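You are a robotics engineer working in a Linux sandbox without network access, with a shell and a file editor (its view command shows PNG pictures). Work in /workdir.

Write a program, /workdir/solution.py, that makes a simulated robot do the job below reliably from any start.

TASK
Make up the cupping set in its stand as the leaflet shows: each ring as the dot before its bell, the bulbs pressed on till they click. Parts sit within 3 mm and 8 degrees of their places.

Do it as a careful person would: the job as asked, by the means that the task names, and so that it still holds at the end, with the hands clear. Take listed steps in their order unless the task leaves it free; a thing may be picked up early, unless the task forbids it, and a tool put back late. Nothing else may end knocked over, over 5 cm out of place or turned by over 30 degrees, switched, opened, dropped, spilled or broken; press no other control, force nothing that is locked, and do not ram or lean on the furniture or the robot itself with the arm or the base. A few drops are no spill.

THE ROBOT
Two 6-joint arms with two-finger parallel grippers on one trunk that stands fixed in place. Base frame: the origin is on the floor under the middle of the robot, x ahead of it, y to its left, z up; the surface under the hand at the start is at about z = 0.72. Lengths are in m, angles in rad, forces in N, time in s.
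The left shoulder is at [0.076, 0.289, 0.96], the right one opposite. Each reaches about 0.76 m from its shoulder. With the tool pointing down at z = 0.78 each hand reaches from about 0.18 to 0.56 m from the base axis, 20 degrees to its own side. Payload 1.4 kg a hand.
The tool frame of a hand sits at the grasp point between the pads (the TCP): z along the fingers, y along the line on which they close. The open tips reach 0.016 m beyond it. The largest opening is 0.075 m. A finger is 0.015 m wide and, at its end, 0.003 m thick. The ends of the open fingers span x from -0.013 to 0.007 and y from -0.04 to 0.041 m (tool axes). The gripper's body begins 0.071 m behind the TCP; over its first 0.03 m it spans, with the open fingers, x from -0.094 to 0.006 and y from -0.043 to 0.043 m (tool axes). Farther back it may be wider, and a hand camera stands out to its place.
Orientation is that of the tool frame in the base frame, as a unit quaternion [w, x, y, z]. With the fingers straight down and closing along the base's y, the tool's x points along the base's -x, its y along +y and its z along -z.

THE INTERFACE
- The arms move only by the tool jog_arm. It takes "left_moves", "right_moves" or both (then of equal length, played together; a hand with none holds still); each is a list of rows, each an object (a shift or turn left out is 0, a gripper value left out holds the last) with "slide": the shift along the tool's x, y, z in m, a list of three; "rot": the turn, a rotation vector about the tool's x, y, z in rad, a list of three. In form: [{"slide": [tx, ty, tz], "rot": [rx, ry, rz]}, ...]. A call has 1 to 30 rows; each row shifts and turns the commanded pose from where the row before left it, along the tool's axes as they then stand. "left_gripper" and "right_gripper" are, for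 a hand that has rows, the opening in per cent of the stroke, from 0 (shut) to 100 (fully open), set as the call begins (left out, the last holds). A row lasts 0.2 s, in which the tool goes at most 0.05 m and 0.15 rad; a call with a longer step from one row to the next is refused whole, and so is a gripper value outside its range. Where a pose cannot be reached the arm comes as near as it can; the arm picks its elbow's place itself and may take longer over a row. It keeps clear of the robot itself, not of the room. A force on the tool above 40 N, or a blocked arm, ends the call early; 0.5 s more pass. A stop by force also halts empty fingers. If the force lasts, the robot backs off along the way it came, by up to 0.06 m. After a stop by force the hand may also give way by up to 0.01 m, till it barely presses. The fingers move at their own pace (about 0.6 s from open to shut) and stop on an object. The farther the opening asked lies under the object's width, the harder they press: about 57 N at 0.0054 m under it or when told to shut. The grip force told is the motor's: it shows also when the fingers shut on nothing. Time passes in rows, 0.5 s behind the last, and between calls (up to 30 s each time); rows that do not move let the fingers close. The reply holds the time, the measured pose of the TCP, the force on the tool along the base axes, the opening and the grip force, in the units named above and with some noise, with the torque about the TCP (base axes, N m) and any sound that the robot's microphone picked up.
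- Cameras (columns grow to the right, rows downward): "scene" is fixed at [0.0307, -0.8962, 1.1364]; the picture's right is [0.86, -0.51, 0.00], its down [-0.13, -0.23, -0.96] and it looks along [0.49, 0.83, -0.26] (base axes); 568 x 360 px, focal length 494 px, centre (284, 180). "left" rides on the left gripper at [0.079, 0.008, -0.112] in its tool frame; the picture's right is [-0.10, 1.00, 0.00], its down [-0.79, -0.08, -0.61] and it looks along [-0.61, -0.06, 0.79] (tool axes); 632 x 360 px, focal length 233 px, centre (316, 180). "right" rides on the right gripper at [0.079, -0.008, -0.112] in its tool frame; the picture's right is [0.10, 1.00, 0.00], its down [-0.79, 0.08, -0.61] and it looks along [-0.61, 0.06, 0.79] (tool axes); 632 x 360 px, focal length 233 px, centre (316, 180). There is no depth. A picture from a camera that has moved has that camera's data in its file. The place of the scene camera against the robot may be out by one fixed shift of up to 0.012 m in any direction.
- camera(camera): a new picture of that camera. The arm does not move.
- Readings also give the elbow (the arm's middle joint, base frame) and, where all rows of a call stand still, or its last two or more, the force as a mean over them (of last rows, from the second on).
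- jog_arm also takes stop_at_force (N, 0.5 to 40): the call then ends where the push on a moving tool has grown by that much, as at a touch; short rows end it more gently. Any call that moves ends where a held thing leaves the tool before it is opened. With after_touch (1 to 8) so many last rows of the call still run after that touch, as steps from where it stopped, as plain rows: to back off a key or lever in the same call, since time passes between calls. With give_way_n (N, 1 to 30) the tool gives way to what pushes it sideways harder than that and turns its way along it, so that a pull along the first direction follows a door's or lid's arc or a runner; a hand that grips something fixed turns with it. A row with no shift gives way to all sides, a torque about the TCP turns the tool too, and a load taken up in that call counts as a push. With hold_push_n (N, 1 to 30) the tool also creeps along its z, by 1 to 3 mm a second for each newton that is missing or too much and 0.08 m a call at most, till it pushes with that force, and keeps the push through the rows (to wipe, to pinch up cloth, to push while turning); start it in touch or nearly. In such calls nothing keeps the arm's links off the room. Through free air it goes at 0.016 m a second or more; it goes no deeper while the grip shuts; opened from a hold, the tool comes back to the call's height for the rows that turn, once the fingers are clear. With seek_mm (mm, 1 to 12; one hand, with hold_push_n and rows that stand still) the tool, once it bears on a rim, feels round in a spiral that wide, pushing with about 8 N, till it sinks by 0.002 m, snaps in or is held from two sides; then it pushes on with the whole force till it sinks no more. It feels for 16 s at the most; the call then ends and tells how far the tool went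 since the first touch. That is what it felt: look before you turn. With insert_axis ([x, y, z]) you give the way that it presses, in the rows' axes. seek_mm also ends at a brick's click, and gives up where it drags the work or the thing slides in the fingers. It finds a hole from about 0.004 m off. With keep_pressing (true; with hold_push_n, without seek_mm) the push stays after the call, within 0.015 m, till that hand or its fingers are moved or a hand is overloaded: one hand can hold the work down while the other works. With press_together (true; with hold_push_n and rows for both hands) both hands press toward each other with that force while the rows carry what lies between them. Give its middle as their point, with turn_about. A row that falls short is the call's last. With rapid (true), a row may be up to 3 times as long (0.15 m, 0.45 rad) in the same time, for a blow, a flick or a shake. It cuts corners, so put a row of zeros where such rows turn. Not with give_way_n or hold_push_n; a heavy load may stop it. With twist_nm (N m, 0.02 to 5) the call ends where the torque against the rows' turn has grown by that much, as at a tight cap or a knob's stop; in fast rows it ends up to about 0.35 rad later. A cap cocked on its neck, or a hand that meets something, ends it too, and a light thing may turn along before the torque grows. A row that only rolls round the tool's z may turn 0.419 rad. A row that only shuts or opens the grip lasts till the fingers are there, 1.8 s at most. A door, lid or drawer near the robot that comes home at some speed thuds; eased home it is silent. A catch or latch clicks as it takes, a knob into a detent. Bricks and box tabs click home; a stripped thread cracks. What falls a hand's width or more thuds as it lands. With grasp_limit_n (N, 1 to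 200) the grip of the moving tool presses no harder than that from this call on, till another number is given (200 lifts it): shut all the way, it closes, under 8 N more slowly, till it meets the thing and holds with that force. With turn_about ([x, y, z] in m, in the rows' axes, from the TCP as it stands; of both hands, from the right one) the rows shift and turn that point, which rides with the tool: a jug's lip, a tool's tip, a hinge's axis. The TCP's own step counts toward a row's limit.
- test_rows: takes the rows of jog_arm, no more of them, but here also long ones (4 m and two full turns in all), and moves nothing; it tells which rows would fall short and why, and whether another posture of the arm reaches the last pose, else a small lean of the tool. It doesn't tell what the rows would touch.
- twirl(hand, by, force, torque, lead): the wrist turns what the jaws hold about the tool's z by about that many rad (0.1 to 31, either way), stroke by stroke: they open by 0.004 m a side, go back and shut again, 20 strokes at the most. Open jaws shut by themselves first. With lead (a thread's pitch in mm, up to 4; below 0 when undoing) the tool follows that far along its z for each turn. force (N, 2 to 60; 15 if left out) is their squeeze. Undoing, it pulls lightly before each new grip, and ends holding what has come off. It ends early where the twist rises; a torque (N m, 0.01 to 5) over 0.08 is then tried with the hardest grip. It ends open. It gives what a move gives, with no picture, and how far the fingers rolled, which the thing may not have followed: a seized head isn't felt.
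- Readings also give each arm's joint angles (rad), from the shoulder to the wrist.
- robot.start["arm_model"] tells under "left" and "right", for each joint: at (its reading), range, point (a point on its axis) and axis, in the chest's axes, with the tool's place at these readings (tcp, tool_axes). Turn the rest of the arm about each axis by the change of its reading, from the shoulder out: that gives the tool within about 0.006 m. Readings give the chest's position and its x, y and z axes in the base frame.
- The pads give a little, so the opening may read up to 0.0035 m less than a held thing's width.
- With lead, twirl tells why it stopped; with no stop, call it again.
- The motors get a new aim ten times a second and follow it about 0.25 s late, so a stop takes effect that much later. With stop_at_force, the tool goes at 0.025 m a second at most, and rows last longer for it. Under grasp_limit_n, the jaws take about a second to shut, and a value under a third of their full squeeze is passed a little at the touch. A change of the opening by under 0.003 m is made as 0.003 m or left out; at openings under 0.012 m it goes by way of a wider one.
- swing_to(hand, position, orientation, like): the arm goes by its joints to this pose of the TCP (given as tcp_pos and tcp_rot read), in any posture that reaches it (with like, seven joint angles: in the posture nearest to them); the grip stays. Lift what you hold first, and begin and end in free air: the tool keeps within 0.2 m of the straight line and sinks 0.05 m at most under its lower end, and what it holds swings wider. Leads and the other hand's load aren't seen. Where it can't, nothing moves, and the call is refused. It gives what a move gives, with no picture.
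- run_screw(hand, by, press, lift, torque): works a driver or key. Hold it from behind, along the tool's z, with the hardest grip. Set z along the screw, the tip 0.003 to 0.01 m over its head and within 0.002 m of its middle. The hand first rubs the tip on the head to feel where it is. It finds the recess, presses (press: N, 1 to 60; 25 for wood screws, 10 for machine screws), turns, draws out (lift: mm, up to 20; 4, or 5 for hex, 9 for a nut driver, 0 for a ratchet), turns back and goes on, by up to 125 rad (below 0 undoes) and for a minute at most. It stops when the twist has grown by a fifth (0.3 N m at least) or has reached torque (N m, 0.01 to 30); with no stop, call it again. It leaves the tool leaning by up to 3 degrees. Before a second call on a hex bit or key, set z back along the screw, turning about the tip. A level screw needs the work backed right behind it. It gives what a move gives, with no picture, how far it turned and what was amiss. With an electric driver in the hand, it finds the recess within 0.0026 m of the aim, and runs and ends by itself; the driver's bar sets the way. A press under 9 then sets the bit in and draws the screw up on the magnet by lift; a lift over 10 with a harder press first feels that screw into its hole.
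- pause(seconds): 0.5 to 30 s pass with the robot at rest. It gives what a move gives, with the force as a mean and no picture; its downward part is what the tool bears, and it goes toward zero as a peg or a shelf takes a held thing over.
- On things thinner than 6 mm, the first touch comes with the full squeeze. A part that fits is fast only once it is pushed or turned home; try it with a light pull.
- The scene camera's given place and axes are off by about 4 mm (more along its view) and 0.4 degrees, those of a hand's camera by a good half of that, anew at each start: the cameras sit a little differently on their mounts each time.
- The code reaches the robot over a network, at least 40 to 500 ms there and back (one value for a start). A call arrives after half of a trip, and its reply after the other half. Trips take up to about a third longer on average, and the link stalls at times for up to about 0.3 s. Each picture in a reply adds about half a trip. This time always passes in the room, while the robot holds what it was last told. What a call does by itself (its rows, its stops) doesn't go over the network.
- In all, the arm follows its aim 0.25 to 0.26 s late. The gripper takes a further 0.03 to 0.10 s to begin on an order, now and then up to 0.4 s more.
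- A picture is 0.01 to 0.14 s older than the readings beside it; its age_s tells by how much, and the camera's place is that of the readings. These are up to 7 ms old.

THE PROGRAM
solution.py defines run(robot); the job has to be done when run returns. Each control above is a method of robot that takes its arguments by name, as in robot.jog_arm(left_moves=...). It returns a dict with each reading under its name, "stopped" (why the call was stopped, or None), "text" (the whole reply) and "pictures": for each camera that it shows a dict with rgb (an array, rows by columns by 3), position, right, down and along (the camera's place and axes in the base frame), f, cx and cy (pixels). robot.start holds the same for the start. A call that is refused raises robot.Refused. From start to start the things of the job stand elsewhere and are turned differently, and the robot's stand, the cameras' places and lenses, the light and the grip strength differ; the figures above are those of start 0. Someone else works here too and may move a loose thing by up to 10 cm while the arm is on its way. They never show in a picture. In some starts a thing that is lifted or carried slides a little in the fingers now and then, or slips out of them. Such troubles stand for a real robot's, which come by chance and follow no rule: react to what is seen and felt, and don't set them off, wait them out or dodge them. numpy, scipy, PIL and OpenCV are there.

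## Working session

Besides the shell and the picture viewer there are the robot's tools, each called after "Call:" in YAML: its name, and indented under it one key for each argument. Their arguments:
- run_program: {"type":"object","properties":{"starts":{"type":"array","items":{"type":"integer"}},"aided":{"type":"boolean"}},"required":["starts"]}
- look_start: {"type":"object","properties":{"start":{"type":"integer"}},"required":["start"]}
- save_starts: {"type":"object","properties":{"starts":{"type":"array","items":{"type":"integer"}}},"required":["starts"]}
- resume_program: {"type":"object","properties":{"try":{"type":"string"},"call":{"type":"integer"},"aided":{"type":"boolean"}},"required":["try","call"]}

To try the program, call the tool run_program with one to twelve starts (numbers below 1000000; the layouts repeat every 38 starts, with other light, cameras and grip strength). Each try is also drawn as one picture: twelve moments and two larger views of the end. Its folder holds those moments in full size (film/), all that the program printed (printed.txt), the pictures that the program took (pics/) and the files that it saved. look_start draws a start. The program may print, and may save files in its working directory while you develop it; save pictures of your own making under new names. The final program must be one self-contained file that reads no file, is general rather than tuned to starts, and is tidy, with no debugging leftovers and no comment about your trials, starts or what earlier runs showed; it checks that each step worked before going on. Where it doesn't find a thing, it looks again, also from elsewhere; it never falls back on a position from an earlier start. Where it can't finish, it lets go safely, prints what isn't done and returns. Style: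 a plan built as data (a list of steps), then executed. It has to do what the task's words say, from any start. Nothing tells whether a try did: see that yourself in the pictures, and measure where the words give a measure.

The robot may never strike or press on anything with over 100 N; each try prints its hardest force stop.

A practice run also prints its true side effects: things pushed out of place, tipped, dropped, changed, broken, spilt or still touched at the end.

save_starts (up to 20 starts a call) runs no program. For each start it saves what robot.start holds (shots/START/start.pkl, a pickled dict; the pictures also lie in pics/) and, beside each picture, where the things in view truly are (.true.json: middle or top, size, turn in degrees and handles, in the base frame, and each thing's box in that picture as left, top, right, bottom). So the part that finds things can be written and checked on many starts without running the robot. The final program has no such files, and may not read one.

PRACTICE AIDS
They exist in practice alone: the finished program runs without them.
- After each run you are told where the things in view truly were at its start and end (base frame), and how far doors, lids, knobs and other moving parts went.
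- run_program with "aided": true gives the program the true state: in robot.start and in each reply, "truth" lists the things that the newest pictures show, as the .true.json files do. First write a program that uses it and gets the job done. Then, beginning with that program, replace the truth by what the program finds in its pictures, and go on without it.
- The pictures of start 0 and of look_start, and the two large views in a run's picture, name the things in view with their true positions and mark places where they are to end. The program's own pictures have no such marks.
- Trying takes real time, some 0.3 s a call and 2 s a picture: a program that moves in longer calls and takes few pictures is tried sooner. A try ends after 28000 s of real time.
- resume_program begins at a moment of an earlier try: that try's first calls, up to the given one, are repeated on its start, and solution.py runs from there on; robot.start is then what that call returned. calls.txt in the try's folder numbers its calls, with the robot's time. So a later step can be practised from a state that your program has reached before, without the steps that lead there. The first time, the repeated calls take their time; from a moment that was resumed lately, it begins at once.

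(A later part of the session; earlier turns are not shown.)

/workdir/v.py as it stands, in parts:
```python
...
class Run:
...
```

View /workdir/tmp/a.png

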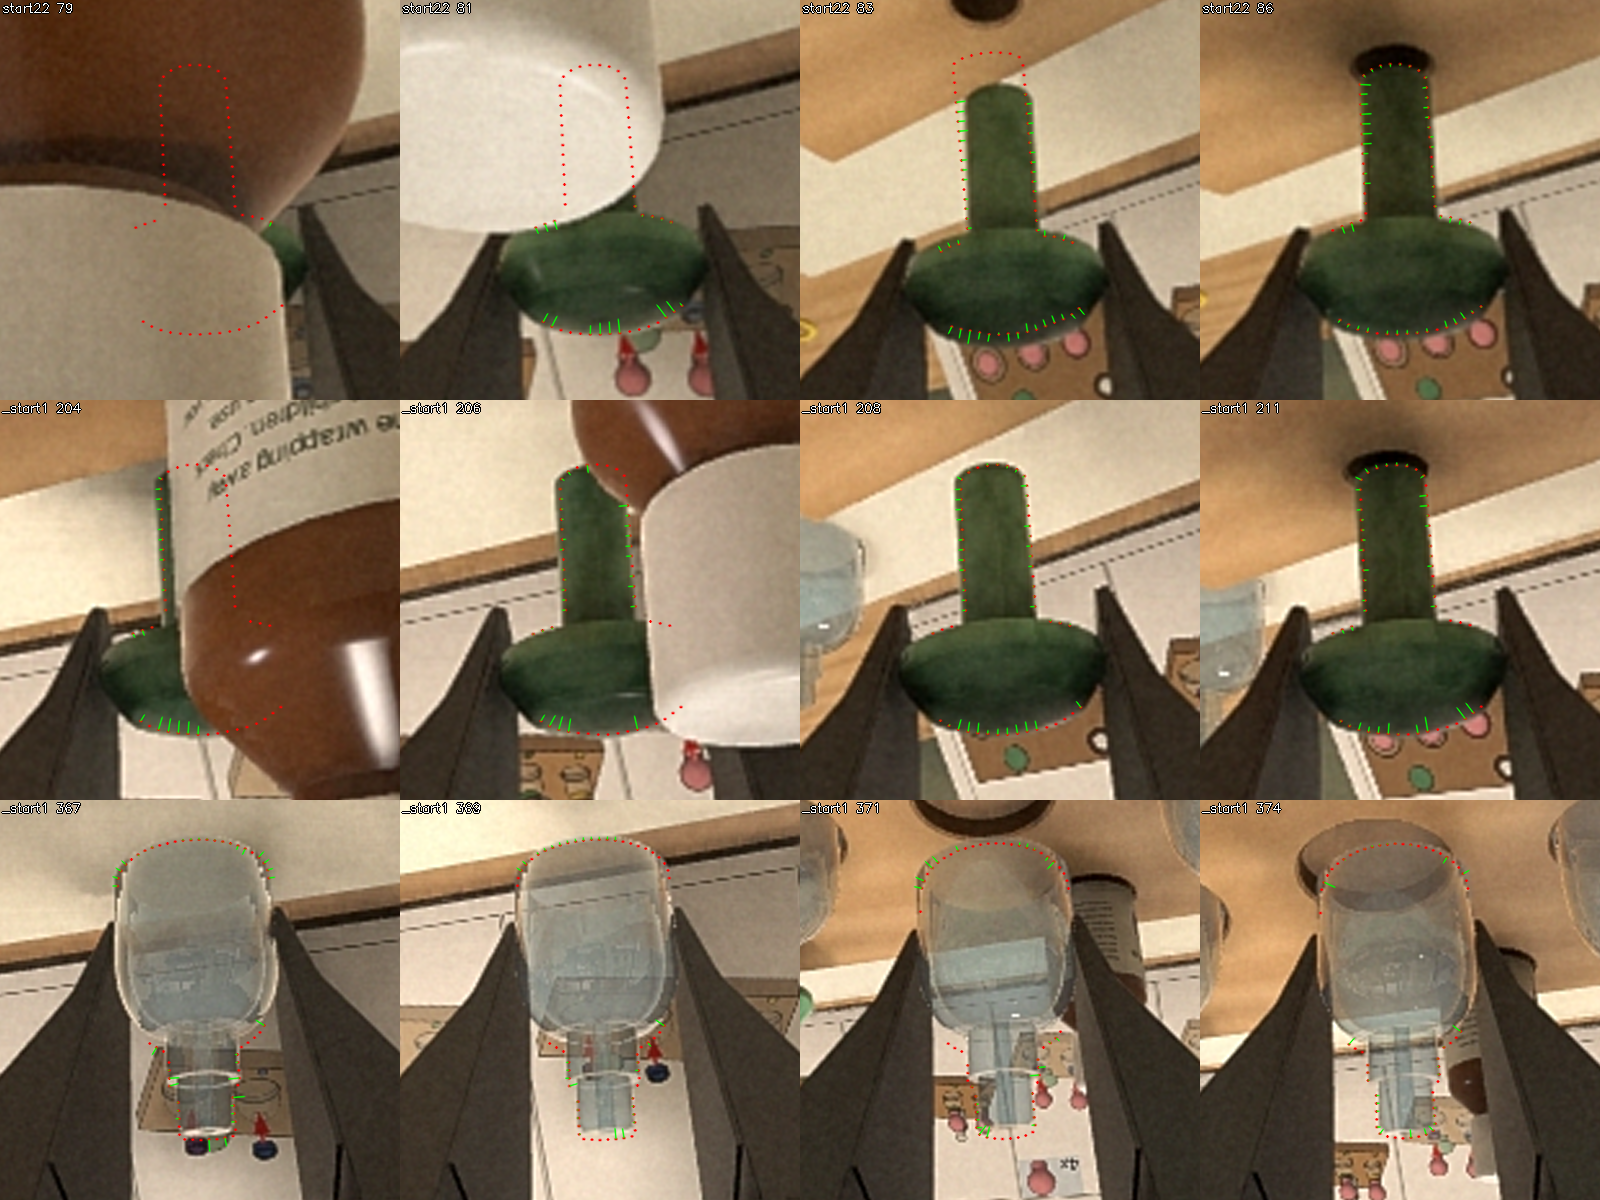

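```bash
cd /workdir && sed -n '/^552 /,/^660 /p' runs/021_start1/out.txt | grep -v refit | cut -c1-150; sed -n '/^802 /,/^860 /p' runs/021_start1/out.txt | grep -E "press|bears|call|shut" | cut -c1-130;  sed -n '/^898 /,/^945 /p' runs/021_start1/out.txt | cut -c1-150
```

```text
552 897s ===== bulb right grip 29 15/22 15/-36 to [-22. -96.] cost 0.5 cpu 69
558 918s   stand now [-0.8 -0.2] 0.0
563 925s shut 0.0347 0.036 15.8 [ 5.6  0.4 31.6] [-14.6   0.3 -55.4]
564 925s held bulb at [-107.6 -215.1   31.6] t0 err [ 0.4 -0.1  0.6] true t0 68/68 0.65 0.6 hand [-0.3 -0.   9. ] [-14.5   0.2 -55.4]
566 927s held bulb at [-108.5 -215.7   64.5] t1 err [ 0.5  0.3 -0.5] true t0 72/72 0.65 0.6 hand [-0.4 -0.   9.6] [-12.8   0.2 -55.8]
568 933s held bulb at [-21.  -94.5 142.7] t2 err [ 1.   0.5 -0.3] true t1 64/64 0.65 0.6 hand [-0.4  0.   9.6] [-13.2   0.2 -55.8]
571 935s   stand now [-1.2 -0.2] 0.0
571 935s held bulb at [-26.3 -96.1 114.6] t1 err [-0.3 -0.1 -0.4] true t2 72/72 0.63 0.6 hand [-0.3  0.   9.9] [-13.6   0.2 -55.7]
577 943s   bears [-0.9 -0.5  0.1]
579 947s   press 8 [-0.1  0.3  2.3] [1.5 1.1 8.2] 0.0344
580 949s   press 11 [-0.   1.2  2.8] [ 4.7  3.6 10.9] 0.0344
581 951s   press 14 [0.4 1.4 4.3] [ 0.9  1.1 13.1] 0.0344
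582 952s   call heard: snap
582 952s   press 17 [0.5 1.5 5.8] [ 0.5  1.  17. ] 0.0344
587 959s placed bulb at [-24.5 -97.   99. ] t0 err [-0.5  0.   1. ] true t0 80/80 0.76 1.0 
588 961s ===== bulb left grip 29 26/16 50/41 to [-22. 108.] cost 1.3 cpu 72
599 987s shut 0.028 0.036 15.8 [23.3  0.4 23.5] [-43.8  -0.3 -37. ]
600 987s   stand now [-0.7  0.6] -0.1
600 987s held bulb at [-208.5   94.4   15.4] t75 err [ 0.5  1.4 -0.6] true t75 35/35 0.47 0.6 hand [5.4 0.  8.4] [-43.8  -0.3 -37. ]
602 989s held bulb at [-210.5   95.2   43.7] t66 err [ 0.5  1.2 -2.3] true t76 41/41 0.53 0.5 hand [4.6 0.  9.5] [-37.2  -0.3 -43.6]
605 998s held bulb at [-22.9 110.7 139.9] t10 err [ 2.1 -0.3 -0.1] true t1 39/39 0.42 0.5 hand [4.7 0.  9.6] [-36.9  -0.3 -43.9]
608 1002s held bulb at [-23.9 110.2 120.9] t2 err [ 2.1  0.2 -0.1] true t10 66/66 0.62 0.6 hand [4.8 0.  9.3] [-38.1  -0.3 -42.8]
612 1007s   bears [ -9.3   1.5 -11.7]
616 1011s held bulb at [-26.3 110.3 116.6] t2 err [ 1.7  0.3 -0.4] true t9 68/68 0.62 0.6 hand [5.  0.  9.1] [-39.1  -0.4 -41.9]
622 1018s   bears [-3.8  1.8 -1.7]
624 1023s   press 8 [-1.5  1.3  1.5] [ 3.2 -0.8  6.7] 0.035
625 1025s   press 11 [-0.5  1.   3. ] [ 0.3 -0.1 10.2] 0.035
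626 1027s   press 14 [1.  0.8 4. ] [-1.  -0.2 14. ] 0.035
627 1029s   press 17 [1.3 0.8 5.4] [-0.4 -0.1 17. ] 0.035
628 1031s   press 20 [ 4.3 -0.   7.3] [-0.1 -0.2 18.6] 0.035
629 1033s   press 23 [ 5.6 -0.8  9.9] [ 0.3 -0.4 20.9] 0.035
630 1034s   press 26 [ 7.2 -1.1 13. ] [ 0.4  1.1 23.1] 0.035
631 1036s   press 29 [ 7.8 -1.1 13.8] [ 0.2  0.  25.3] 0.035
632 1038s   call heard: snap
632 1038s   press 32 [ 7.2 -1.2 14.7] [-1.   0.3 27.4] 0.035
637 1048s placed bulb at [-21.9 108.9  98.7] t1 err [0.1 0.9 0.7] true t0 79/79 0.77 1.0 
638 1050s ===== bulb right grip 29 15/-30 60/3 to [-22.  47.] cost 1.4 cpu 74
652 1074s shut 0.0283 0.036 15.8 [25.  -0.3 18.7] [-49.8  -0.2 -28.4]
653 1074s held bulb at [ -70.9 -289.1   16.6] t74 err [ 0.1 -0.1  0.6] true t75 37/37 0.48 0.5 hand [4.6 0.  7.1] [-49.8  -0.2 -28.4]
655 1076s held bulb at [ -69.6 -288.5   43.3] t54 err [ 1.4 -0.5 -5.7] true t76 40/37 0.60 0.5 hand [ 2.   0.  12.8] [-36.6  -0.2 -44.1]
658 1086s held bulb at [-17.3  52.8 142.7] t29 err [ 4.7  5.8 -0.3] true t7 39/39 0.45 0.5 hand [ 0.9  0.  13. ] [-29.2  -0.  -49.3]
661 1091s held bulb at [-27.5  46.1 112.8] t2 err [ 3.5  4.1 -2.2] true t33 41/41 0.57 0.6 hand [ 0.7 -0.  12.6] [-29.8   0.1 -48.9]
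667 1098s   bears [ -3.3  -2.5 -11.7]
671 1102s held bulb at [-22.1  48.3 124.8] t1 err [ 3.9  4.3 -1.2] true t31 50/50 0.55 0.6 hand [ 0.5 -0.  11.8] [-30.7   0.2 -48.4]
677 1109s   bears [-1.6 -2.5 -6.3]
681 1112s held bulb at [-20.7  49.3 121.5] t0 err [ 3.3  4.3 -1.5] true t29 49/49 0.55 0.6 hand [ 0.4 -0.  11.4] [-31.4   0.4 -47.9]
685 1117s   bears [-2.3 -1.1 -7.3]
689 1121s held bulb at [-21.1  46.3 117.1] t0 err [ 3.9  4.3 -0.9] true t29 48/48 0.54 0.6 hand [ 0.4 -0.  11.3] [-31.8   0.5 -47.7]
696 1128s   bears [-0.5 -0.4 -5.2]
700 1132s held bulb at [-23.2  50.1 115.8] t1 err [ 3.8  4.1 -1.2] true t29 50/50 0.55 0.6 hand [ 0.5 -0.  11.2] [-32.4   0.5 -47.3]
705 1137s   bears [-3.1 -1.3 -2.9]
707 1143s   press 8 [2.5 5.4 2.8] [-6.9 -6.7  6.2] 0.0347
708 1145s   press 11 [3.  6.1 3.7] [-3.6 -4.5 10. ] 0.0347
709 1147s   press 14 [3.9 7.1 5.1] [-5.3 -3.9 13.6] 0.0347
710 1149s   press 17 [4.1 7.5 6.7] [-0.1 -2.2 15.9] 0.0347
711 1151s   press 20 [5.4 9.1 9.7] [-1.1 -0.4 19.2] 0.0347
712 1153s   press 23 [ 5.4 10.2 10.9] [-1.7 -1.  22.4] 0.0347
713 1155s   press 26 [ 6.5 11.5 16.3] [-1.2 -0.3 24.6] 0.0347
714 1157s   press 29 [ 7.8 13.6 19.9] [-0.3  0.3 26.7] 0.0347
715 1159s   press 32 [11.7 19.5 25.9] [-0.1 -1.  28.3] 0.0347
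721 1170s   stand now [-0.8  1.4] 0.2
721 1170s held bulb at [-21.7  45.9 111.4] t1 err [ 2.3  4.9 -1.6] true t30 42/42 0.41 0.6 hand [-0.5 -0.   9.5] [-32.7   0.6 -47. ]
727 1176s   bears [-1.2 -2.2 -5.1]
731 1180s held bulb at [-23.4  49.4 118.1] t0 err [ 2.6  4.4 -0.9] true t29 43/43 0.41 0.6 hand [-0.6 -0.   9.3] [-32.8   0.6 -47. ]
737 1186s   bears [-0.8 -1.6 -5.7]
741 1190s held bulb at [-19.1  50.6 120.9] t0 err [ 2.9  4.6 -1.1] true t29 43/43 0.41 0.6 hand [-0.7  0.   9.1] [-33.1   0.6 -46.7]
747 1196s   bears [-2.2 -0.9 -8.4]
751 1200s held bulb at [-25.5  44.2 109.3] t2 err [ 2.5  4.2 -0.7] true t31 41/41 0.42 0.6 hand [-0.6  0.   9. ] [-33.9   0.6 -46.2]
755 1204s   bears [ -2.3  -1.9 -10.8]
757 1207s SETBACK the bulb doesn't go in
759 1209s held bulb at [-25.4  48.7 161.4] t0 err [ 2.6  4.7 -0.6] true t29 42/42 0.42 0.6 hand [-0.7  0.   8.8] [-34.    0.6 -46.2]
762 1217s held bulb at [-202.  -139.4   54.5] t1 err [ 3.   4.6 -0.5] true t30 42/42 0.40 0.6 hand [-0.7  0.   8.7] [-34.1   0.7 -46.1]
765 1220s held bulb at [-199.9 -141.    35.6] t0 err [ 3.1  4.  -0.4] true t29 45/45 0.39 0.6 hand [-0.8  0.   8.7] [-33.9   0.7 -46.2]
770 1225s   bears [-0.1 -1.  -1.9]
774 1229s placed bulb at [-199.9 -139.9   23.6] t2 err [ -4.9 -10.9   7.6] true t74 21/21 0.31 1.0 
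777 1237s   stand now [-1.   0.3] -0.0
793 1282s   stand now [-1.   2.8] -0.5
800 1301s   stand now [-1.5 -0. ] -0.1
802 1306s   stock bulb at [-195.7 -128.9   16.6] t73 err [-0.7  0.1  0.6] true t74 0.79
802 1306s   stock bulb at [-79.7 329.3  19.9] t112 err [0.3 0.3 0.9] true t113 0.66
802 1306s ===== bulb right grip 29 23/-29 50/-9 to [-22.  47.] cost 1.2 cpu 82
808 1324s   stand now [-0.5 -2.1] 0.0
813 1331s shut 0.028 0.036 15.6 [22.3  0.5 22.9] [-43.7  -0.1 -37.1]
814 1331s   stand now [-0.6 -3.1] 0.1
814 1331s held bulb at [-195.5 -128.9   14.9] t73 err [-0.5 -0.9 -1.1] true t74 30/30 0.47 0.5 hand [4.2 0.  7.6] [-43.7  -0.  -37. ]
816 1333s   stand now [-0.5 -1.9] 0.1
816 1333s held bulb at [-196.8 -127.8   41.9] t55 err [-0.8  0.2 -7.1] true t75 46/29 0.54 0.5 hand [ 1.  0. 13.] [-29.1   0.1 -49.4]
818 1340s   stand now [-0.3  1. ] 0.4
818 1340s held bulb at [-20.7  54.  141.6] t19 err [ 5.3  5.  -1.4] true t2 47/47 0.52 0.5 hand [ 1. -0. 13.] [-29.1   0.1 -49.3]
821 1345s held bulb at [-28.5  41.3 112.7] t22 err [ 3.5  3.3 -3.3] true t23 50/42 0.66 0.6 hand [ 1.9 -0.  10.7] [-44.3   0.2 -36.3]
827 1355s   bears [ -2.9  -2.1 -17.2]
831 1358s held bulb at [-22.8  47.2 121.6] t8 err [ 3.2  3.2 -0.4] true t1 60/57 0.65 0.6 hand [ 2.3 -0.   9.9] [-49.    0.1 -29.7]
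836 1365s   bears [ -1.8  -1.4 -14.6]
840 1368s held bulb at [-23.1  46.9 121.1] t0 err [2.9 3.9 0.1] true t7 60/60 0.63 0.6 hand [2.3 0.  9.8] [-48.8  -0.  -30. ]
848 1378s   bears [-0.9 -1.8 -1.5]
850 1384s   press 8 [1.  0.1 3.2] [-0.2  0.7  6.9] 0.0344
851 1386s   press 11 [2.4 1.1 6.6] [ 0.9  2.3 10.3] 0.0344
852 1388s   press 14 [3.5 1.8 8.2] [ 0.1  2.  12.9] 0.0344
853 1391s   press 17 [ 4.9  3.2 12. ] [-0.1  1.2 16.4] 0.0344
854 1393s   press 20 [ 5.6  3.2 13.8] [-0.8  0.6 18.1] 0.0344
855 1396s   call stopped in row 8 (right hand): the arm was blocked; the commanded pose is now the measured one
855 1396s SETBACK stopped in row 8 (right hand): the arm was blocked; the commanded pose is now the measured one
857 1398s held bulb at [-26.1  43.4 113.3] t2 err [ 3.9  3.4 -0.7] true t3 62/62 0.64 0.6 hand [2.5 0.  9.9] [-48.6  -0.1 -30.3]
859 1404s held bulb at [ -34.8 -212.6   56. ] t6 err [ 4.2  2.4 -1. ] true t1 58/58 0.61 0.6 hand [2.2 0.  9.6] [-48.5  -0.3 -30.5]
862 1407s held bulb at [ -26.3 -209.3   37.1] t6 err [4.7 3.7 0.1] true t2 60/60 0.60 0.6 hand [ 1.6  0.1 10. ] [-43.4  -0.4 -37.4]
868 1414s   bears [0.7 2.9 0.2]
872 1418s   stand now [-0.6  3.5] 0.1
872 1418s placed bulb at [ -27.6 -204.9   30.9] t12 err [ 5.4  3.1 -0.1] true t0 55/47 0.67 1.0 
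875 1426s   stand now [-1.1  0.5] 0.1
882 1446s   call right hand out of reach, approached as far as the arm can: row 20 (row 20: joint 4 at its end (1 is at the shoulder); short by 0.005 
896 1484s   stand now [-2.1 -0.2] -0.2
898 1489s   stand now [-0.6 -0.4] -0.2
898 1489s   stock bulb at [ -33.  -208.6   31.5] t0 err [ 0.  -0.6  0.5] true t0 0.85
898 1489s   stock bulb at [-79.8 329.4  19.9] t113 err [0.2 0.4 0.9] true t113 0.71
898 1489s ===== bulb right grip 29 30/20 30/-25 to [-22. -21.] cost 0.8 cpu 88
901 1502s   stand now [-1.3  0.4] 0.1
913 1518s shut 0.028 0.036 15.9 [ 7.7 -3.7 32.9] [-28.2   0.1 -49.9]
914 1518s held bulb at [ -33.5 -204.3   31.6] t0 err [ 2.5  1.7 -0.4] true t7 44/44 0.45 0.5 hand [-3.7 -0.  12.5] [-28.2   0.2 -49.9]
916 1521s held bulb at [ -53.4 -210.2   67.9] t3 err [ 1.6  1.8 -1.1] true t10 38/38 0.43 0.5 hand [-4. -0. 12.] [-28.5   0.3 -49.7]
918 1527s held bulb at [-30.2 -23.7 145.3] t3 err [ 0.8  2.3 -0.7] true t10 41/41 0.43 0.5 hand [-4.  -0.1 12. ] [-28.7   0.5 -49.6]
921 1531s held bulb at [-30.2 -21.7 124.6] t1 err [ 0.8  2.3 -0.4] true t10 42/42 0.39 0.6 hand [-4.1 -0.1 11.6] [-29.    0.5 -49.4]
928 1539s   bears [  0.3  -3.  -10.5]
932 1542s   stand now [-1.   0.4] 0.0
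932 1542s held bulb at [-27.3 -21.1 115.8] t1 err [ 0.7  2.9 -0.2] true t11 40/40 0.42 0.6 hand [-4.1 -0.1 11.5] [-29.2   0.5 -49.3]
938 1548s   bears [  4.8  -1.4 -10.8]
942 1552s held bulb at [-28.7 -22.2 119.3] t1 err [0.3 1.8 0.3] true t10 42/42 0.41 0.6 hand [-4.1 -0.  11.5] [-29.5   0.6 -49.1]
949 1560s   bears [  3.2  -1.9 -10.6]
953 1563s held bulb at [-28.1 -23.1 114.5] t2 err [ 0.9  2.9 -0.5] true t10 42/42 0.40 0.6 hand [-4.  -0.1 11.4] [-29.9   0.6 -48.9]
960 1571s   bears [ 3.4 -3.3 -9.9]
964 1575s held bulb at [-27.8 -17.2 121. ] t1 err [1.2 1.8 0. ] true t10 35/35 0.42 0.6 hand [-4.  -0.  11.4] [-30.    0.6 -48.8]
971 1582s   bears [  2.7  -1.4 -10.7]
975 1586s held bulb at [-29.2 -22.5 114.1] t1 err [ 0.8  2.5 -0.9] true t11 41/41 0.41 0.6 hand [-3.9 -0.  11.4] [-30.    0.6 -48.8]
982 1594s   bears [  2.4  -2.5 -10.1]
986 1598s held bulb at [-27.  -19.4 119.8] t1 err [ 1.   2.6 -0.2] true t11 37/37 0.42 0.6 hand [-4.  -0.  11.2] [-30.    0.6 -48.8]
993 1605s   bears [  3.7  -1.8 -10.5]
997 1609s   stand now [-1.   0.1] -0.0
997 1609s held bulb at [-25.4 -19.4 119.4] t1 err [ 0.6  2.6 -0.6] true t11 38/38 0.41 0.6 hand [-4.  -0.  11.2] [-30.1   0.6 -48.7]
1004 1616s   bears [  2.9  -1.8 -11. ]
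1008 1620s held bulb at [-31.8 -24.5 111.7] t1 err [ 0.2  2.5 -0.3] true t11 41/41 0.41 0.6 hand [-4.  -0.  11.3] [-30.2   0.7 -48.7]
1015 1628s   bears [  4.6  -0.1 -10.2]
1017 1630s SETBACK the bulb doesn't go in
1019 1632s held bulb at [-46.8 -31.8 159.8] t4 err [ 1.2  2.2 -0.2] true t10 41/41 0.42 0.6 hand [-3.9 -0.  11.4] [-30.2   0.7 -48.7]
1021 1638s   stand now [-0.8  0.1] 0.1
1021 1638s held bulb at [ -58.6 -225.3   68.2] t3 err [ 1.4  1.7 -0.8] true t11 40/40 0.41 0.6 hand [-3.9 -0.  11.3] [-30.4   0.7 -48.6]
1024 1641s held bulb at [ -48.3 -222.8   43.6] t1 err [ 1.7  2.2 -0.4] true t11 39/39 0.41 0.6 hand [-4.  -0.  11.1] [-30.5   0.7 -48.5]
1030 1647s   bears [ 9.7 -0.2 -1.3]
1034 1651s placed bulb at [ -45.4 -224.4   30.5] t12 err [ 3.6  1.6 -0.5] true t0 59/51 0.67 1.0 
1043 1675s   stand now [-0.3 -2.2] -0.0
1046 1683s   stand now [-1.1  0.6] -0.1
1053 1702s   stand now [-1.   3.1] -0.4
1059 1720s   stand now [-1.9 -0.3] -0.2
1061 1725s   stand now [-0.5 -0.3] -0.2
1061 1725s   stock bulb at [ -48.6 -226.2   31.5] t0 err [ 0.4 -0.2  0.5] true t0 0.83
1061 1725s   stock bulb at [-79.8 329.6  19.8] t111 err [0.2 0.6 0.8] true t113 0.68
1061 1725s ===== bulb right grip 29 30/26 30/-25 to [-22. -21.] cost 0.8 cpu 97
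1064 1738s   stand now [-1.3  0.6] 0.0
1076 1755s shut 0.0286 0.036 15.3 [ 6.1 -3.5 33.1] [-27.9   0.2 -50. ]
1077 1755s held bulb at [ -48.8 -222.2   31.3] t0 err [ 1.2  0.8 -0.7] true t4 47/47 0.45 0.5 hand [-5.5  0.  12.6] [-27.9   0.  -50.1]
1079 1757s held bulb at [ -67.9 -228.1   68.6] t5 err [ 2.1  0.9 -1.4] true t5 48/47 0.49 0.5 hand [-6.   0.  13.2] [-20.7  -0.  -53.4]
1081 1763s held bulb at [-29.3 -21.8 142. ] t6 err [ 0.7  2.2 -1. ] true t3 48/48 0.47 0.5 hand [-5.8  0.  13.3] [-21.3  -0.1 -53.2]
1084 1766s held bulb at [-31.2 -20.7 121.4] t2 err [ 0.8  2.3 -1.6] true t9 38/38 0.41 0.5 hand [-5.6  0.1 13.8] [-21.7  -0.2 -53. ]
1091 1776s   bears [ 4.9 -0.7 -9.1]
1095 1779s held bulb at [-28.  -20.8 120.1] t1 err [ 1.   2.2 -0.9] true t8 51/51 0.59 0.6 hand [-5.8  0.1 13.2] [-21.9  -0.2 -53. ]
1101 1786s   bears [ 4.1 -0.2 -9.7]
1105 1790s held bulb at [-27.2 -20.3 123.4] t1 err [ 0.8  1.7 -0.6] true t8 52/52 0.60 0.6 hand [-5.9  0.  12.7] [-22.6  -0.2 -52.7]
1112 1797s   bears [  5.4  -1.9 -10.1]
1116 1801s held bulb at [-28.1 -20.7 118.8] t1 err [ 0.9  2.3 -1.2] true t7 49/49 0.59 0.6 hand [-5.8  0.  12.9] [-22.9  -0.1 -52.5]
1122 1807s   bears [ 3.4 -1.1 -9.6]
1126 1811s held bulb at [-26.5 -17.3 121.2] t1 err [ 0.5  1.7 -0.8] true t7 55/55 0.61 0.6 hand [-5.8  0.  12.8] [-23.4  -0.  -52.3]
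1133 1818s   bears [ 4.2 -0.7 -9.7]
1137 1822s held bulb at [-29.1 -22.8 116.2] t2 err [-0.1  1.2 -0.8] true t7 53/53 0.59 0.6 hand [-5.7 -0.  12.7] [-23.9  -0.  -52.1]
1144 1830s   bears [ 3.6 -1.4 -9.9]
1148 1833s held bulb at [-27.3 -18.9 121.5] t1 err [ 0.7  2.1 -0.5] true t6 54/54 0.62 0.6 hand [-5.7 -0.  12.6] [-24.2   0.1 -51.9]
1154 1840s   bears [  4.6  -1.7 -11.8]
1158 1843s held bulb at [-25.4 -17.1 128.1] t1 err [ 0.6  1.9 -0.9] true t6 58/58 0.64 0.6 hand [-5.7 -0.  12.6] [-24.6   0.2 -51.8]
1165 1851s   bears [ 3.6 -0.  -9.8]
1169 1855s held bulb at [-30.3 -24.1 114.2] t2 err [-0.3  1.9 -0.8] true t6 58/58 0.60 0.6 hand [-5.6 -0.  12.6] [-25.    0.3 -51.6]
1176 1862s   bears [ 3.1 -1.6 -9.7]
1178 1865s SETBACK the bulb doesn't go in
1179 1871s END cpu 100
813 1331s shut 0.028 0.036 15.6 [22.3  0.5 22.9] [-43.7  -0.1 -37.1]
827 1355s   bears [ -2.9  -2.1 -17.2]
836 1365s   bears [ -1.8  -1.4 -14.6]
848 1378s   bears [-0.9 -1.8 -1.5]
850 1384s   press 8 [1.  0.1 3.2] [-0.2  0.7  6.9] 0.0344
851 1386s   press 11 [2.4 1.1 6.6] [ 0.9  2.3 10.3] 0.0344
852 1388s   press 14 [3.5 1.8 8.2] [ 0.1  2.  12.9] 0.0344
853 1391s   press 17 [ 4.9  3.2 12. ] [-0.1  1.2 16.4] 0.0344
854 1393s   press 20 [ 5.6  3.2 13.8] [-0.8  0.6 18.1] 0.0344
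855 1396s   call stopped in row 8 (right hand): the arm was blocked; the commanded pose is now the measured one
868 1414s   bears [0.7 2.9 0.2]
882 1446s   call right hand out of reach, approached as far as the arm can: row 20 (row 20: joint 4 at its end (1 is at the should
913 1518s shut 0.028 0.036 15.9 [ 7.7 -3.7 32.9] [-28.2   0.1 -49.9]
928 1539s   bears [  0.3  -3.  -10.5]
938 1548s   bears [  4.8  -1.4 -10.8]
949 1560s   bears [  3.2  -1.9 -10.6]
960 1571s   bears [ 3.4 -3.3 -9.9]
971 1582s   bears [  2.7  -1.4 -10.7]
982 1594s   bears [  2.4  -2.5 -10.1]
993 1605s   bears [  3.7  -1.8 -10.5]
1004 1616s   bears [  2.9  -1.8 -11. ]
1015 1628s   bears [  4.6  -0.1 -10.2]
1030 1647s   bears [ 9.7 -0.2 -1.3]
1076 1755s shut 0.0286 0.036 15.3 [ 6.1 -3.5 33.1] [-27.9   0.2 -50. ]
1091 1776s   bears [ 4.9 -0.7 -9.1]
1101 1786s   bears [ 4.1 -0.2 -9.7]
1112 1797s   bears [  5.4  -1.9 -10.1]
1122 1807s   bears [ 3.4 -1.1 -9.6]
1133 1818s   bears [ 4.2 -0.7 -9.7]
1144 1830s   bears [ 3.6 -1.4 -9.9]
1154 1840s   bears [  4.6  -1.7 -11.8]
1165 1851s   bears [ 3.6 -0.  -9.8]
1176 1862s   bears [ 3.1 -1.6 -9.7]
898 1489s   stand now [-0.6 -0.4] -0.2
898 1489s   stock bulb at [ -33.  -208.6   31.5] t0 err [ 0.  -0.6  0.5] true t0 0.85
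898 1489s   stock bulb at [-79.8 329.4  19.9] t113 err [0.2 0.4 0.9] true t113 0.71
898 1489s ===== bulb right grip 29 30/20 30/-25 to [-22. -21.] cost 0.8 cpu 88
901 1502s   stand now [-1.3  0.4] 0.1
901 1502s refit bulb at [ -33.  -208.5   31.5] t0 err [-0.  -0.5  0.5] true t0 81/100 0.77 1.0 
904 1507s refit bulb at [ -32.6 -208.6   31.5] t0 err [ 0.4 -0.6  0.5] true t0 88/100 0.77 1.0 
907 1510s refit bulb at [ -32.2 -208.3   31.5] t0 err [ 0.8 -0.3  0.5] true t0 84/100 0.75 1.0 
913 1518s shut 0.028 0.036 15.9 [ 7.7 -3.7 32.9] [-28.2   0.1 -49.9]
914 1518s held bulb at [ -33.5 -204.3   31.6] t0 err [ 2.5  1.7 -0.4] true t7 44/44 0.45 0.5 hand [-3.7 -0.  12.5] [-28.2   0.2 -49.9]
916 1521s held bulb at [ -53.4 -210.2   67.9] t3 err [ 1.6  1.8 -1.1] true t10 38/38 0.43 0.5 hand [-4. -0. 12.] [-28.5   0.3 -49.7]
918 1527s held bulb at [-30.2 -23.7 145.3] t3 err [ 0.8  2.3 -0.7] true t10 41/41 0.43 0.5 hand [-4.  -0.1 12. ] [-28.7   0.5 -49.6]
921 1531s held bulb at [-30.2 -21.7 124.6] t1 err [ 0.8  2.3 -0.4] true t10 42/42 0.39 0.6 hand [-4.1 -0.1 11.6] [-29.    0.5 -49.4]
928 1539s   bears [  0.3  -3.  -10.5]
932 1542s   stand now [-1.   0.4] 0.0
932 1542s held bulb at [-27.3 -21.1 115.8] t1 err [ 0.7  2.9 -0.2] true t11 40/40 0.42 0.6 hand [-4.1 -0.1 11.5] [-29.2   0.5 -49.3]
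938 1548s   bears [  4.8  -1.4 -10.8]
942 1552s held bulb at [-28.7 -22.2 119.3] t1 err [0.3 1.8 0.3] true t10 42/42 0.41 0.6 hand [-4.1 -0.  11.5] [-29.5   0.6 -49.1]
949 1560s   bears [  3.2  -1.9 -10.6]
953 1563s held bulb at [-28.1 -23.1 114.5] t2 err [ 0.9  2.9 -0.5] true t10 42/42 0.40 0.6 hand [-4.  -0.1 11.4] [-29.9   0.6 -48.9]
960 1571s   bears [ 3.4 -3.3 -9.9]
964 1575s held bulb at [-27.8 -17.2 121. ] t1 err [1.2 1.8 0. ] true t10 35/35 0.42 0.6 hand [-4.  -0.  11.4] [-30.    0.6 -48.8]
971 1582s   bears [  2.7  -1.4 -10.7]
975 1586s held bulb at [-29.2 -22.5 114.1] t1 err [ 0.8  2.5 -0.9] true t11 41/41 0.41 0.6 hand [-3.9 -0.  11.4] [-30.    0.6 -48.8]
982 1594s   bears [  2.4  -2.5 -10.1]
986 1598s held bulb at [-27.  -19.4 119.8] t1 err [ 1.   2.6 -0.2] true t11 37/37 0.42 0.6 hand [-4.  -0.  11.2] [-30.    0.6 -48.8]
993 1605s   bears [  3.7  -1.8 -10.5]
997 1609s   stand now [-1.   0.1] -0.0
997 1609s held bulb at [-25.4 -19.4 119.4] t1 err [ 0.6  2.6 -0.6] true t11 38/38 0.41 0.6 hand [-4.  -0.  11.2] [-30.1   0.6 -48.7]
1004 1616s   bears [  2.9  -1.8 -11. ]
1008 1620s held bulb at [-31.8 -24.5 111.7] t1 err [ 0.2  2.5 -0.3] true t11 41/41 0.41 0.6 hand [-4.  -0.  11.3] [-30.2   0.7 -48.7]
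1015 1628s   bears [  4.6  -0.1 -10.2]
1017 1630s SETBACK the bulb doesn't go in
1019 1632s held bulb at [-46.8 -31.8 159.8] t4 err [ 1.2  2.2 -0.2] true t10 41/41 0.42 0.6 hand [-3.9 -0.  11.4] [-30.2   0.7 -48.7]
1021 1638s   stand now [-0.8  0.1] 0.1
1021 1638s held bulb at [ -58.6 -225.3   68.2] t3 err [ 1.4  1.7 -0.8] true t11 40/40 0.41 0.6 hand [-3.9 -0.  11.3] [-30.4   0.7 -48.6]
1024 1641s held bulb at [ -48.3 -222.8   43.6] t1 err [ 1.7  2.2 -0.4] true t11 39/39 0.41 0.6 hand [-4.  -0.  11.1] [-30.5   0.7 -48.5]
1030 1647s   bears [ 9.7 -0.2 -1.3]
1034 1651s placed bulb at [ -45.4 -224.4   30.5] t12 err [ 3.6  1.6 -0.5] true t0 59/51 0.67 1.0 
1043 1675s   stand now [-0.3 -2.2] -0.0
1046 1683s   stand now [-1.1  0.6] -0.1
1053 1702s   stand now [-1.   3.1] -0.4
1059 1720s   stand now [-1.9 -0.3] -0.2
1061 1725s   stand now [-0.5 -0.3] -0.2
1061 1725s   stock bulb at [ -48.6 -226.2   31.5] t0 err [ 0.4 -0.2  0.5] true t0 0.83
1061 1725s   stock bulb at [-79.8 329.6  19.8] t111 err [0.2 0.6 0.8] true t113 0.68
1061 1725s ===== bulb right grip 29 30/26 30/-25 to [-22. -21.] cost 0.8 cpu 97
1064 1738s   stand now [-1.3  0.6] 0.0
1064 1738s refit bulb at [ -48.7 -225.9   31.5] t0 err [0.3 0.1 0.5] true t0 81/100 0.77 1.0 
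1067 1744s refit bulb at [ -48.3 -225.9   31.5] t0 err [0.7 0.1 0.5] true t0 88/100 0.77 1.0 
1070 1747s refit bulb at [ -47.7 -225.4   31.5] t0 err [1.3 0.6 0.5] true t0 82/100 0.75 1.0 
1076 1755s shut 0.0286 0.036 15.3 [ 6.1 -3.5 33.1] [-27.9   0.2 -50. ]
1077 1755s held bulb at [ -48.8 -222.2   31.3] t0 err [ 1.2  0.8 -0.7] true t4 47/47 0.45 0.5 hand [-5.5  0.  12.6] [-27.9   0.  -50.1]
1079 1757s held bulb at [ -67.9 -228.1   68.6] t5 err [ 2.1  0.9 -1.4] true t5 48/47 0.49 0.5 hand [-6.   0.  13.2] [-20.7  -0.  -53.4]
1081 1763s held bulb at [-29.3 -21.8 142. ] t6 err [ 0.7  2.2 -1. ] true t3 48/48 0.47 0.5 hand [-5.8  0.  13.3] [-21.3  -0.1 -53.2]
1084 1766s held bulb at [-31.2 -20.7 121.4] t2 err [ 0.8  2.3 -1.6] true t9 38/38 0.41 0.5 hand [-5.6  0.1 13.8] [-21.7  -0.2 -53. ]
1091 1776s   bears [ 4.9 -0.7 -9.1]
1095 1779s held bulb at [-28.  -20.8 120.1] t1 err [ 1.   2.2 -0.9] true t8 51/51 0.59 0.6 hand [-5.8  0.1 13.2] [-21.9  -0.2 -53. ]
1101 1786s   bears [ 4.1 -0.2 -9.7]
1105 1790s held bulb at [-27.2 -20.3 123.4] t1 err [ 0.8  1.7 -0.6] true t8 52/52 0.60 0.6 hand [-5.9  0.  12.7] [-22.6  -0.2 -52.7]
1112 1797s   bears [  5.4  -1.9 -10.1]
1116 1801s held bulb at [-28.1 -20.7 118.8] t1 err [ 0.9  2.3 -1.2] true t7 49/49 0.59 0.6 hand [-5.8  0.  12.9] [-22.9  -0.1 -52.5]
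1122 1807s   bears [ 3.4 -1.1 -9.6]
1126 1811s held bulb at [-26.5 -17.3 121.2] t1 err [ 0.5  1.7 -0.8] true t7 55/55 0.61 0.6 hand [-5.8  0.  12.8] [-23.4  -0.  -52.3]
1133 1818s   bears [ 4.2 -0.7 -9.7]
1137 1822s held bulb at [-29.1 -22.8 116.2] t2 err [-0.1  1.2 -0.8] true t7 53/53 0.59 0.6 hand [-5.7 -0.  12.7] [-23.9  -0.  -52.1]
1144 1830s   bears [ 3.6 -1.4 -9.9]
1148 1833s held bulb at [-27.3 -18.9 121.5] t1 err [ 0.7  2.1 -0.5] true t6 54/54 0.62 0.6 hand [-5.7 -0.  12.6] [-24.2   0.1 -51.9]
1154 1840s   bears [  4.6  -1.7 -11.8]
1158 1843s held bulb at [-25.4 -17.1 128.1] t1 err [ 0.6  1.9 -0.9] true t6 58/58 0.64 0.6 hand [-5.7 -0.  12.6] [-24.6   0.2 -51.8]
1165 1851s   bears [ 3.6 -0.  -9.8]
1169 1855s held bulb at [-30.3 -24.1 114.2] t2 err [-0.3  1.9 -0.8] true t6 58/58 0.60 0.6 hand [-5.6 -0.  12.6] [-25.    0.3 -51.6]
1176 1862s   bears [ 3.1 -1.6 -9.7]
1178 1865s SETBACK the bulb doesn't go in
1179 1871s END cpu 100
```

```bash
cd /workdir && cat > h6.py <<'E'
from v import *
R=Run(sys.argv[1]);np.set_printoptions(precision=0)
for n in map(int,sys.argv[2:]):
    c=R.calls[n-1]
    if c[0]!='jog_arm': print(n,c[0]);continue
    h='left' if 'left_moves' in c[1] else 'right';s=SIDES[h];rows=c[1][h+'_moves']
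    q=np.array(c[2][h+'_joint angles'])[[0,1,3,4,5,6]];q=(q-np.array([0,0,1,1,1,0])*np.pi/2)*(-s,1,1,1,s,s)
    print(n,h,'%.0fs'%c[2]['time'],len(rows),'rows',np.sum([r['slide'] for r in rows],0)*1000,'q',q/DEG,'tcp',np.array(c[2][h+'_tcp_pos'])*1000,'F',np.array(c[2][h+'_contact_force']),'M',np.array(c[2][h+'_wrist_torque'])*10,'w %.1f'%(c[2][h+'_width']*1000))
print(LOW/DEG,HIGH/DEG)
E
python h6.py 021_start1 905 906 908 909 910 911 912 913 915 848 850 853 854 855 622 624 630 631 632
```

```text
905 right 1509s 2 rows [ 0. -2. 21.] q [ 24.  34.  21. -86.   1.  -3.] tcp [ 466. -116.  787.] F [-2.  0.  1.] M [-0.  1.  0.] w 48.2
906 right 1510s 2 rows [ 8.  1. 15.] q [ 24.  36.  22. -90.   1.  -3.] tcp [ 466. -115.  770.] F [-4. -2.  4.] M [ 0. -0.  0.] w 48.2
908 right 1511s 1 rows [2. 1. 4.] q [ 24.  37.  22. -90.   1.  -3.] tcp [ 466. -116.  764.] F [-2. -1.  2.] M [0. 0. 0.] w 48.2
909 right 1512s 1 rows [-1.  2. -0.] q [ 24.  37.  22. -90.   0.  -3.] tcp [ 466. -115.  764.] F [-2. -0. -1.] M [ 0. -1. -1.] w 48.2
910 right 1513s 1 rows [-1.  2. -0.] q [ 24.  37.  21. -90.   1.  -3.] tcp [ 468. -111.  766.] F [0. 1. 0.] M [-0.  0.  0.] w 48.2
911 right 1514s 1 rows [ 1. -0.  0.] q [ 24.  37.  21. -90.   1.  -3.] tcp [ 468. -111.  766.] F [-0. -0.  1.] M [ 0.  0. -0.] w 48.2
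912 right 1515s 1 rows [ 1. -1.  0.] q [ 24.  37.  21. -91.   1.  -3.] tcp [ 468. -111.  766.] F [ 0. -0.  1.] M [-0.  0. -0.] w 48.2
913 right 1518s 5 rows [0 0 0] q [ 24.  37.  21. -90.   1.  -3.] tcp [ 468. -113.  765.] F [-2.  1.  2.] M [-0. -0.  0.] w 28.0
915 right 1521s 5 rows [ -5.   3. -45.] q [ 24.  30.  21. -80.   2.  -3.] tcp [ 448. -118.  801.] F [-3. -1.  0.] M [-1. -0.  0.] w 27.7
848 camera
850 right 1384s 19 rows [88. -6.  1.] q [  46.   47.    3. -111.   -0.   -3.] tcp [478. 139. 836.] F [-0.  1.  7.] M [-0.  0.  0.] w 34.4
853 right 1391s 8 rows [33. -2.  4.] q [  46.   47.    4. -111.    0.   -3.] tcp [474. 137. 828.] F [-0.  1. 16.] M [-1.  1. -1.] w 34.4
854 right 1393s 8 rows [32. -2.  4.] q [  46.   48.    4. -112.    0.   -3.] tcp [473. 137. 826.] F [-1.  1. 18.] M [-1.  0.  0.] w 34.4
855 right 1396s 8 rows [31. -2.  5.] q [  46.   47.    4. -117.    0.   -3.] tcp [482. 147. 850.] F [-5. -5.  5.] M [-0. -0. -0.] w 34.4
622 camera
624 left 1023s 12 rows [53. -1.  2.] q [-13.  23.  33. -99.  -2.  -2.] tcp [489. 198. 827.] F [ 3. -1.  7.] M [-0.  0.  1.] w 35.0
630 left 1034s 5 rows [19. -0.  3.] q [-13.  24.  34. -99.  -2.  -2.] tcp [481. 200. 815.] F [ 0.  1. 23.] M [-1. -2. -0.] w 35.0
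631 left 1036s 5 rows [19. -0.  3.] q [-13.  24.  34. -99.  -3.  -2.] tcp [481. 200. 815.] F [ 0.  0. 25.] M [-1. -3. -0.] w 35.0
632 left 1038s 5 rows [19. -0.  3.] q [-12.  24.  34. -99.  -3.  -3.] tcp [481. 200. 814.] F [-1.  0. 27.] M [-1. -5.  0.] w 35.0
[-143.  -88.  -88. -178.  -88. -118.] [143. 118.  85.  -2.  88. 118.]
```

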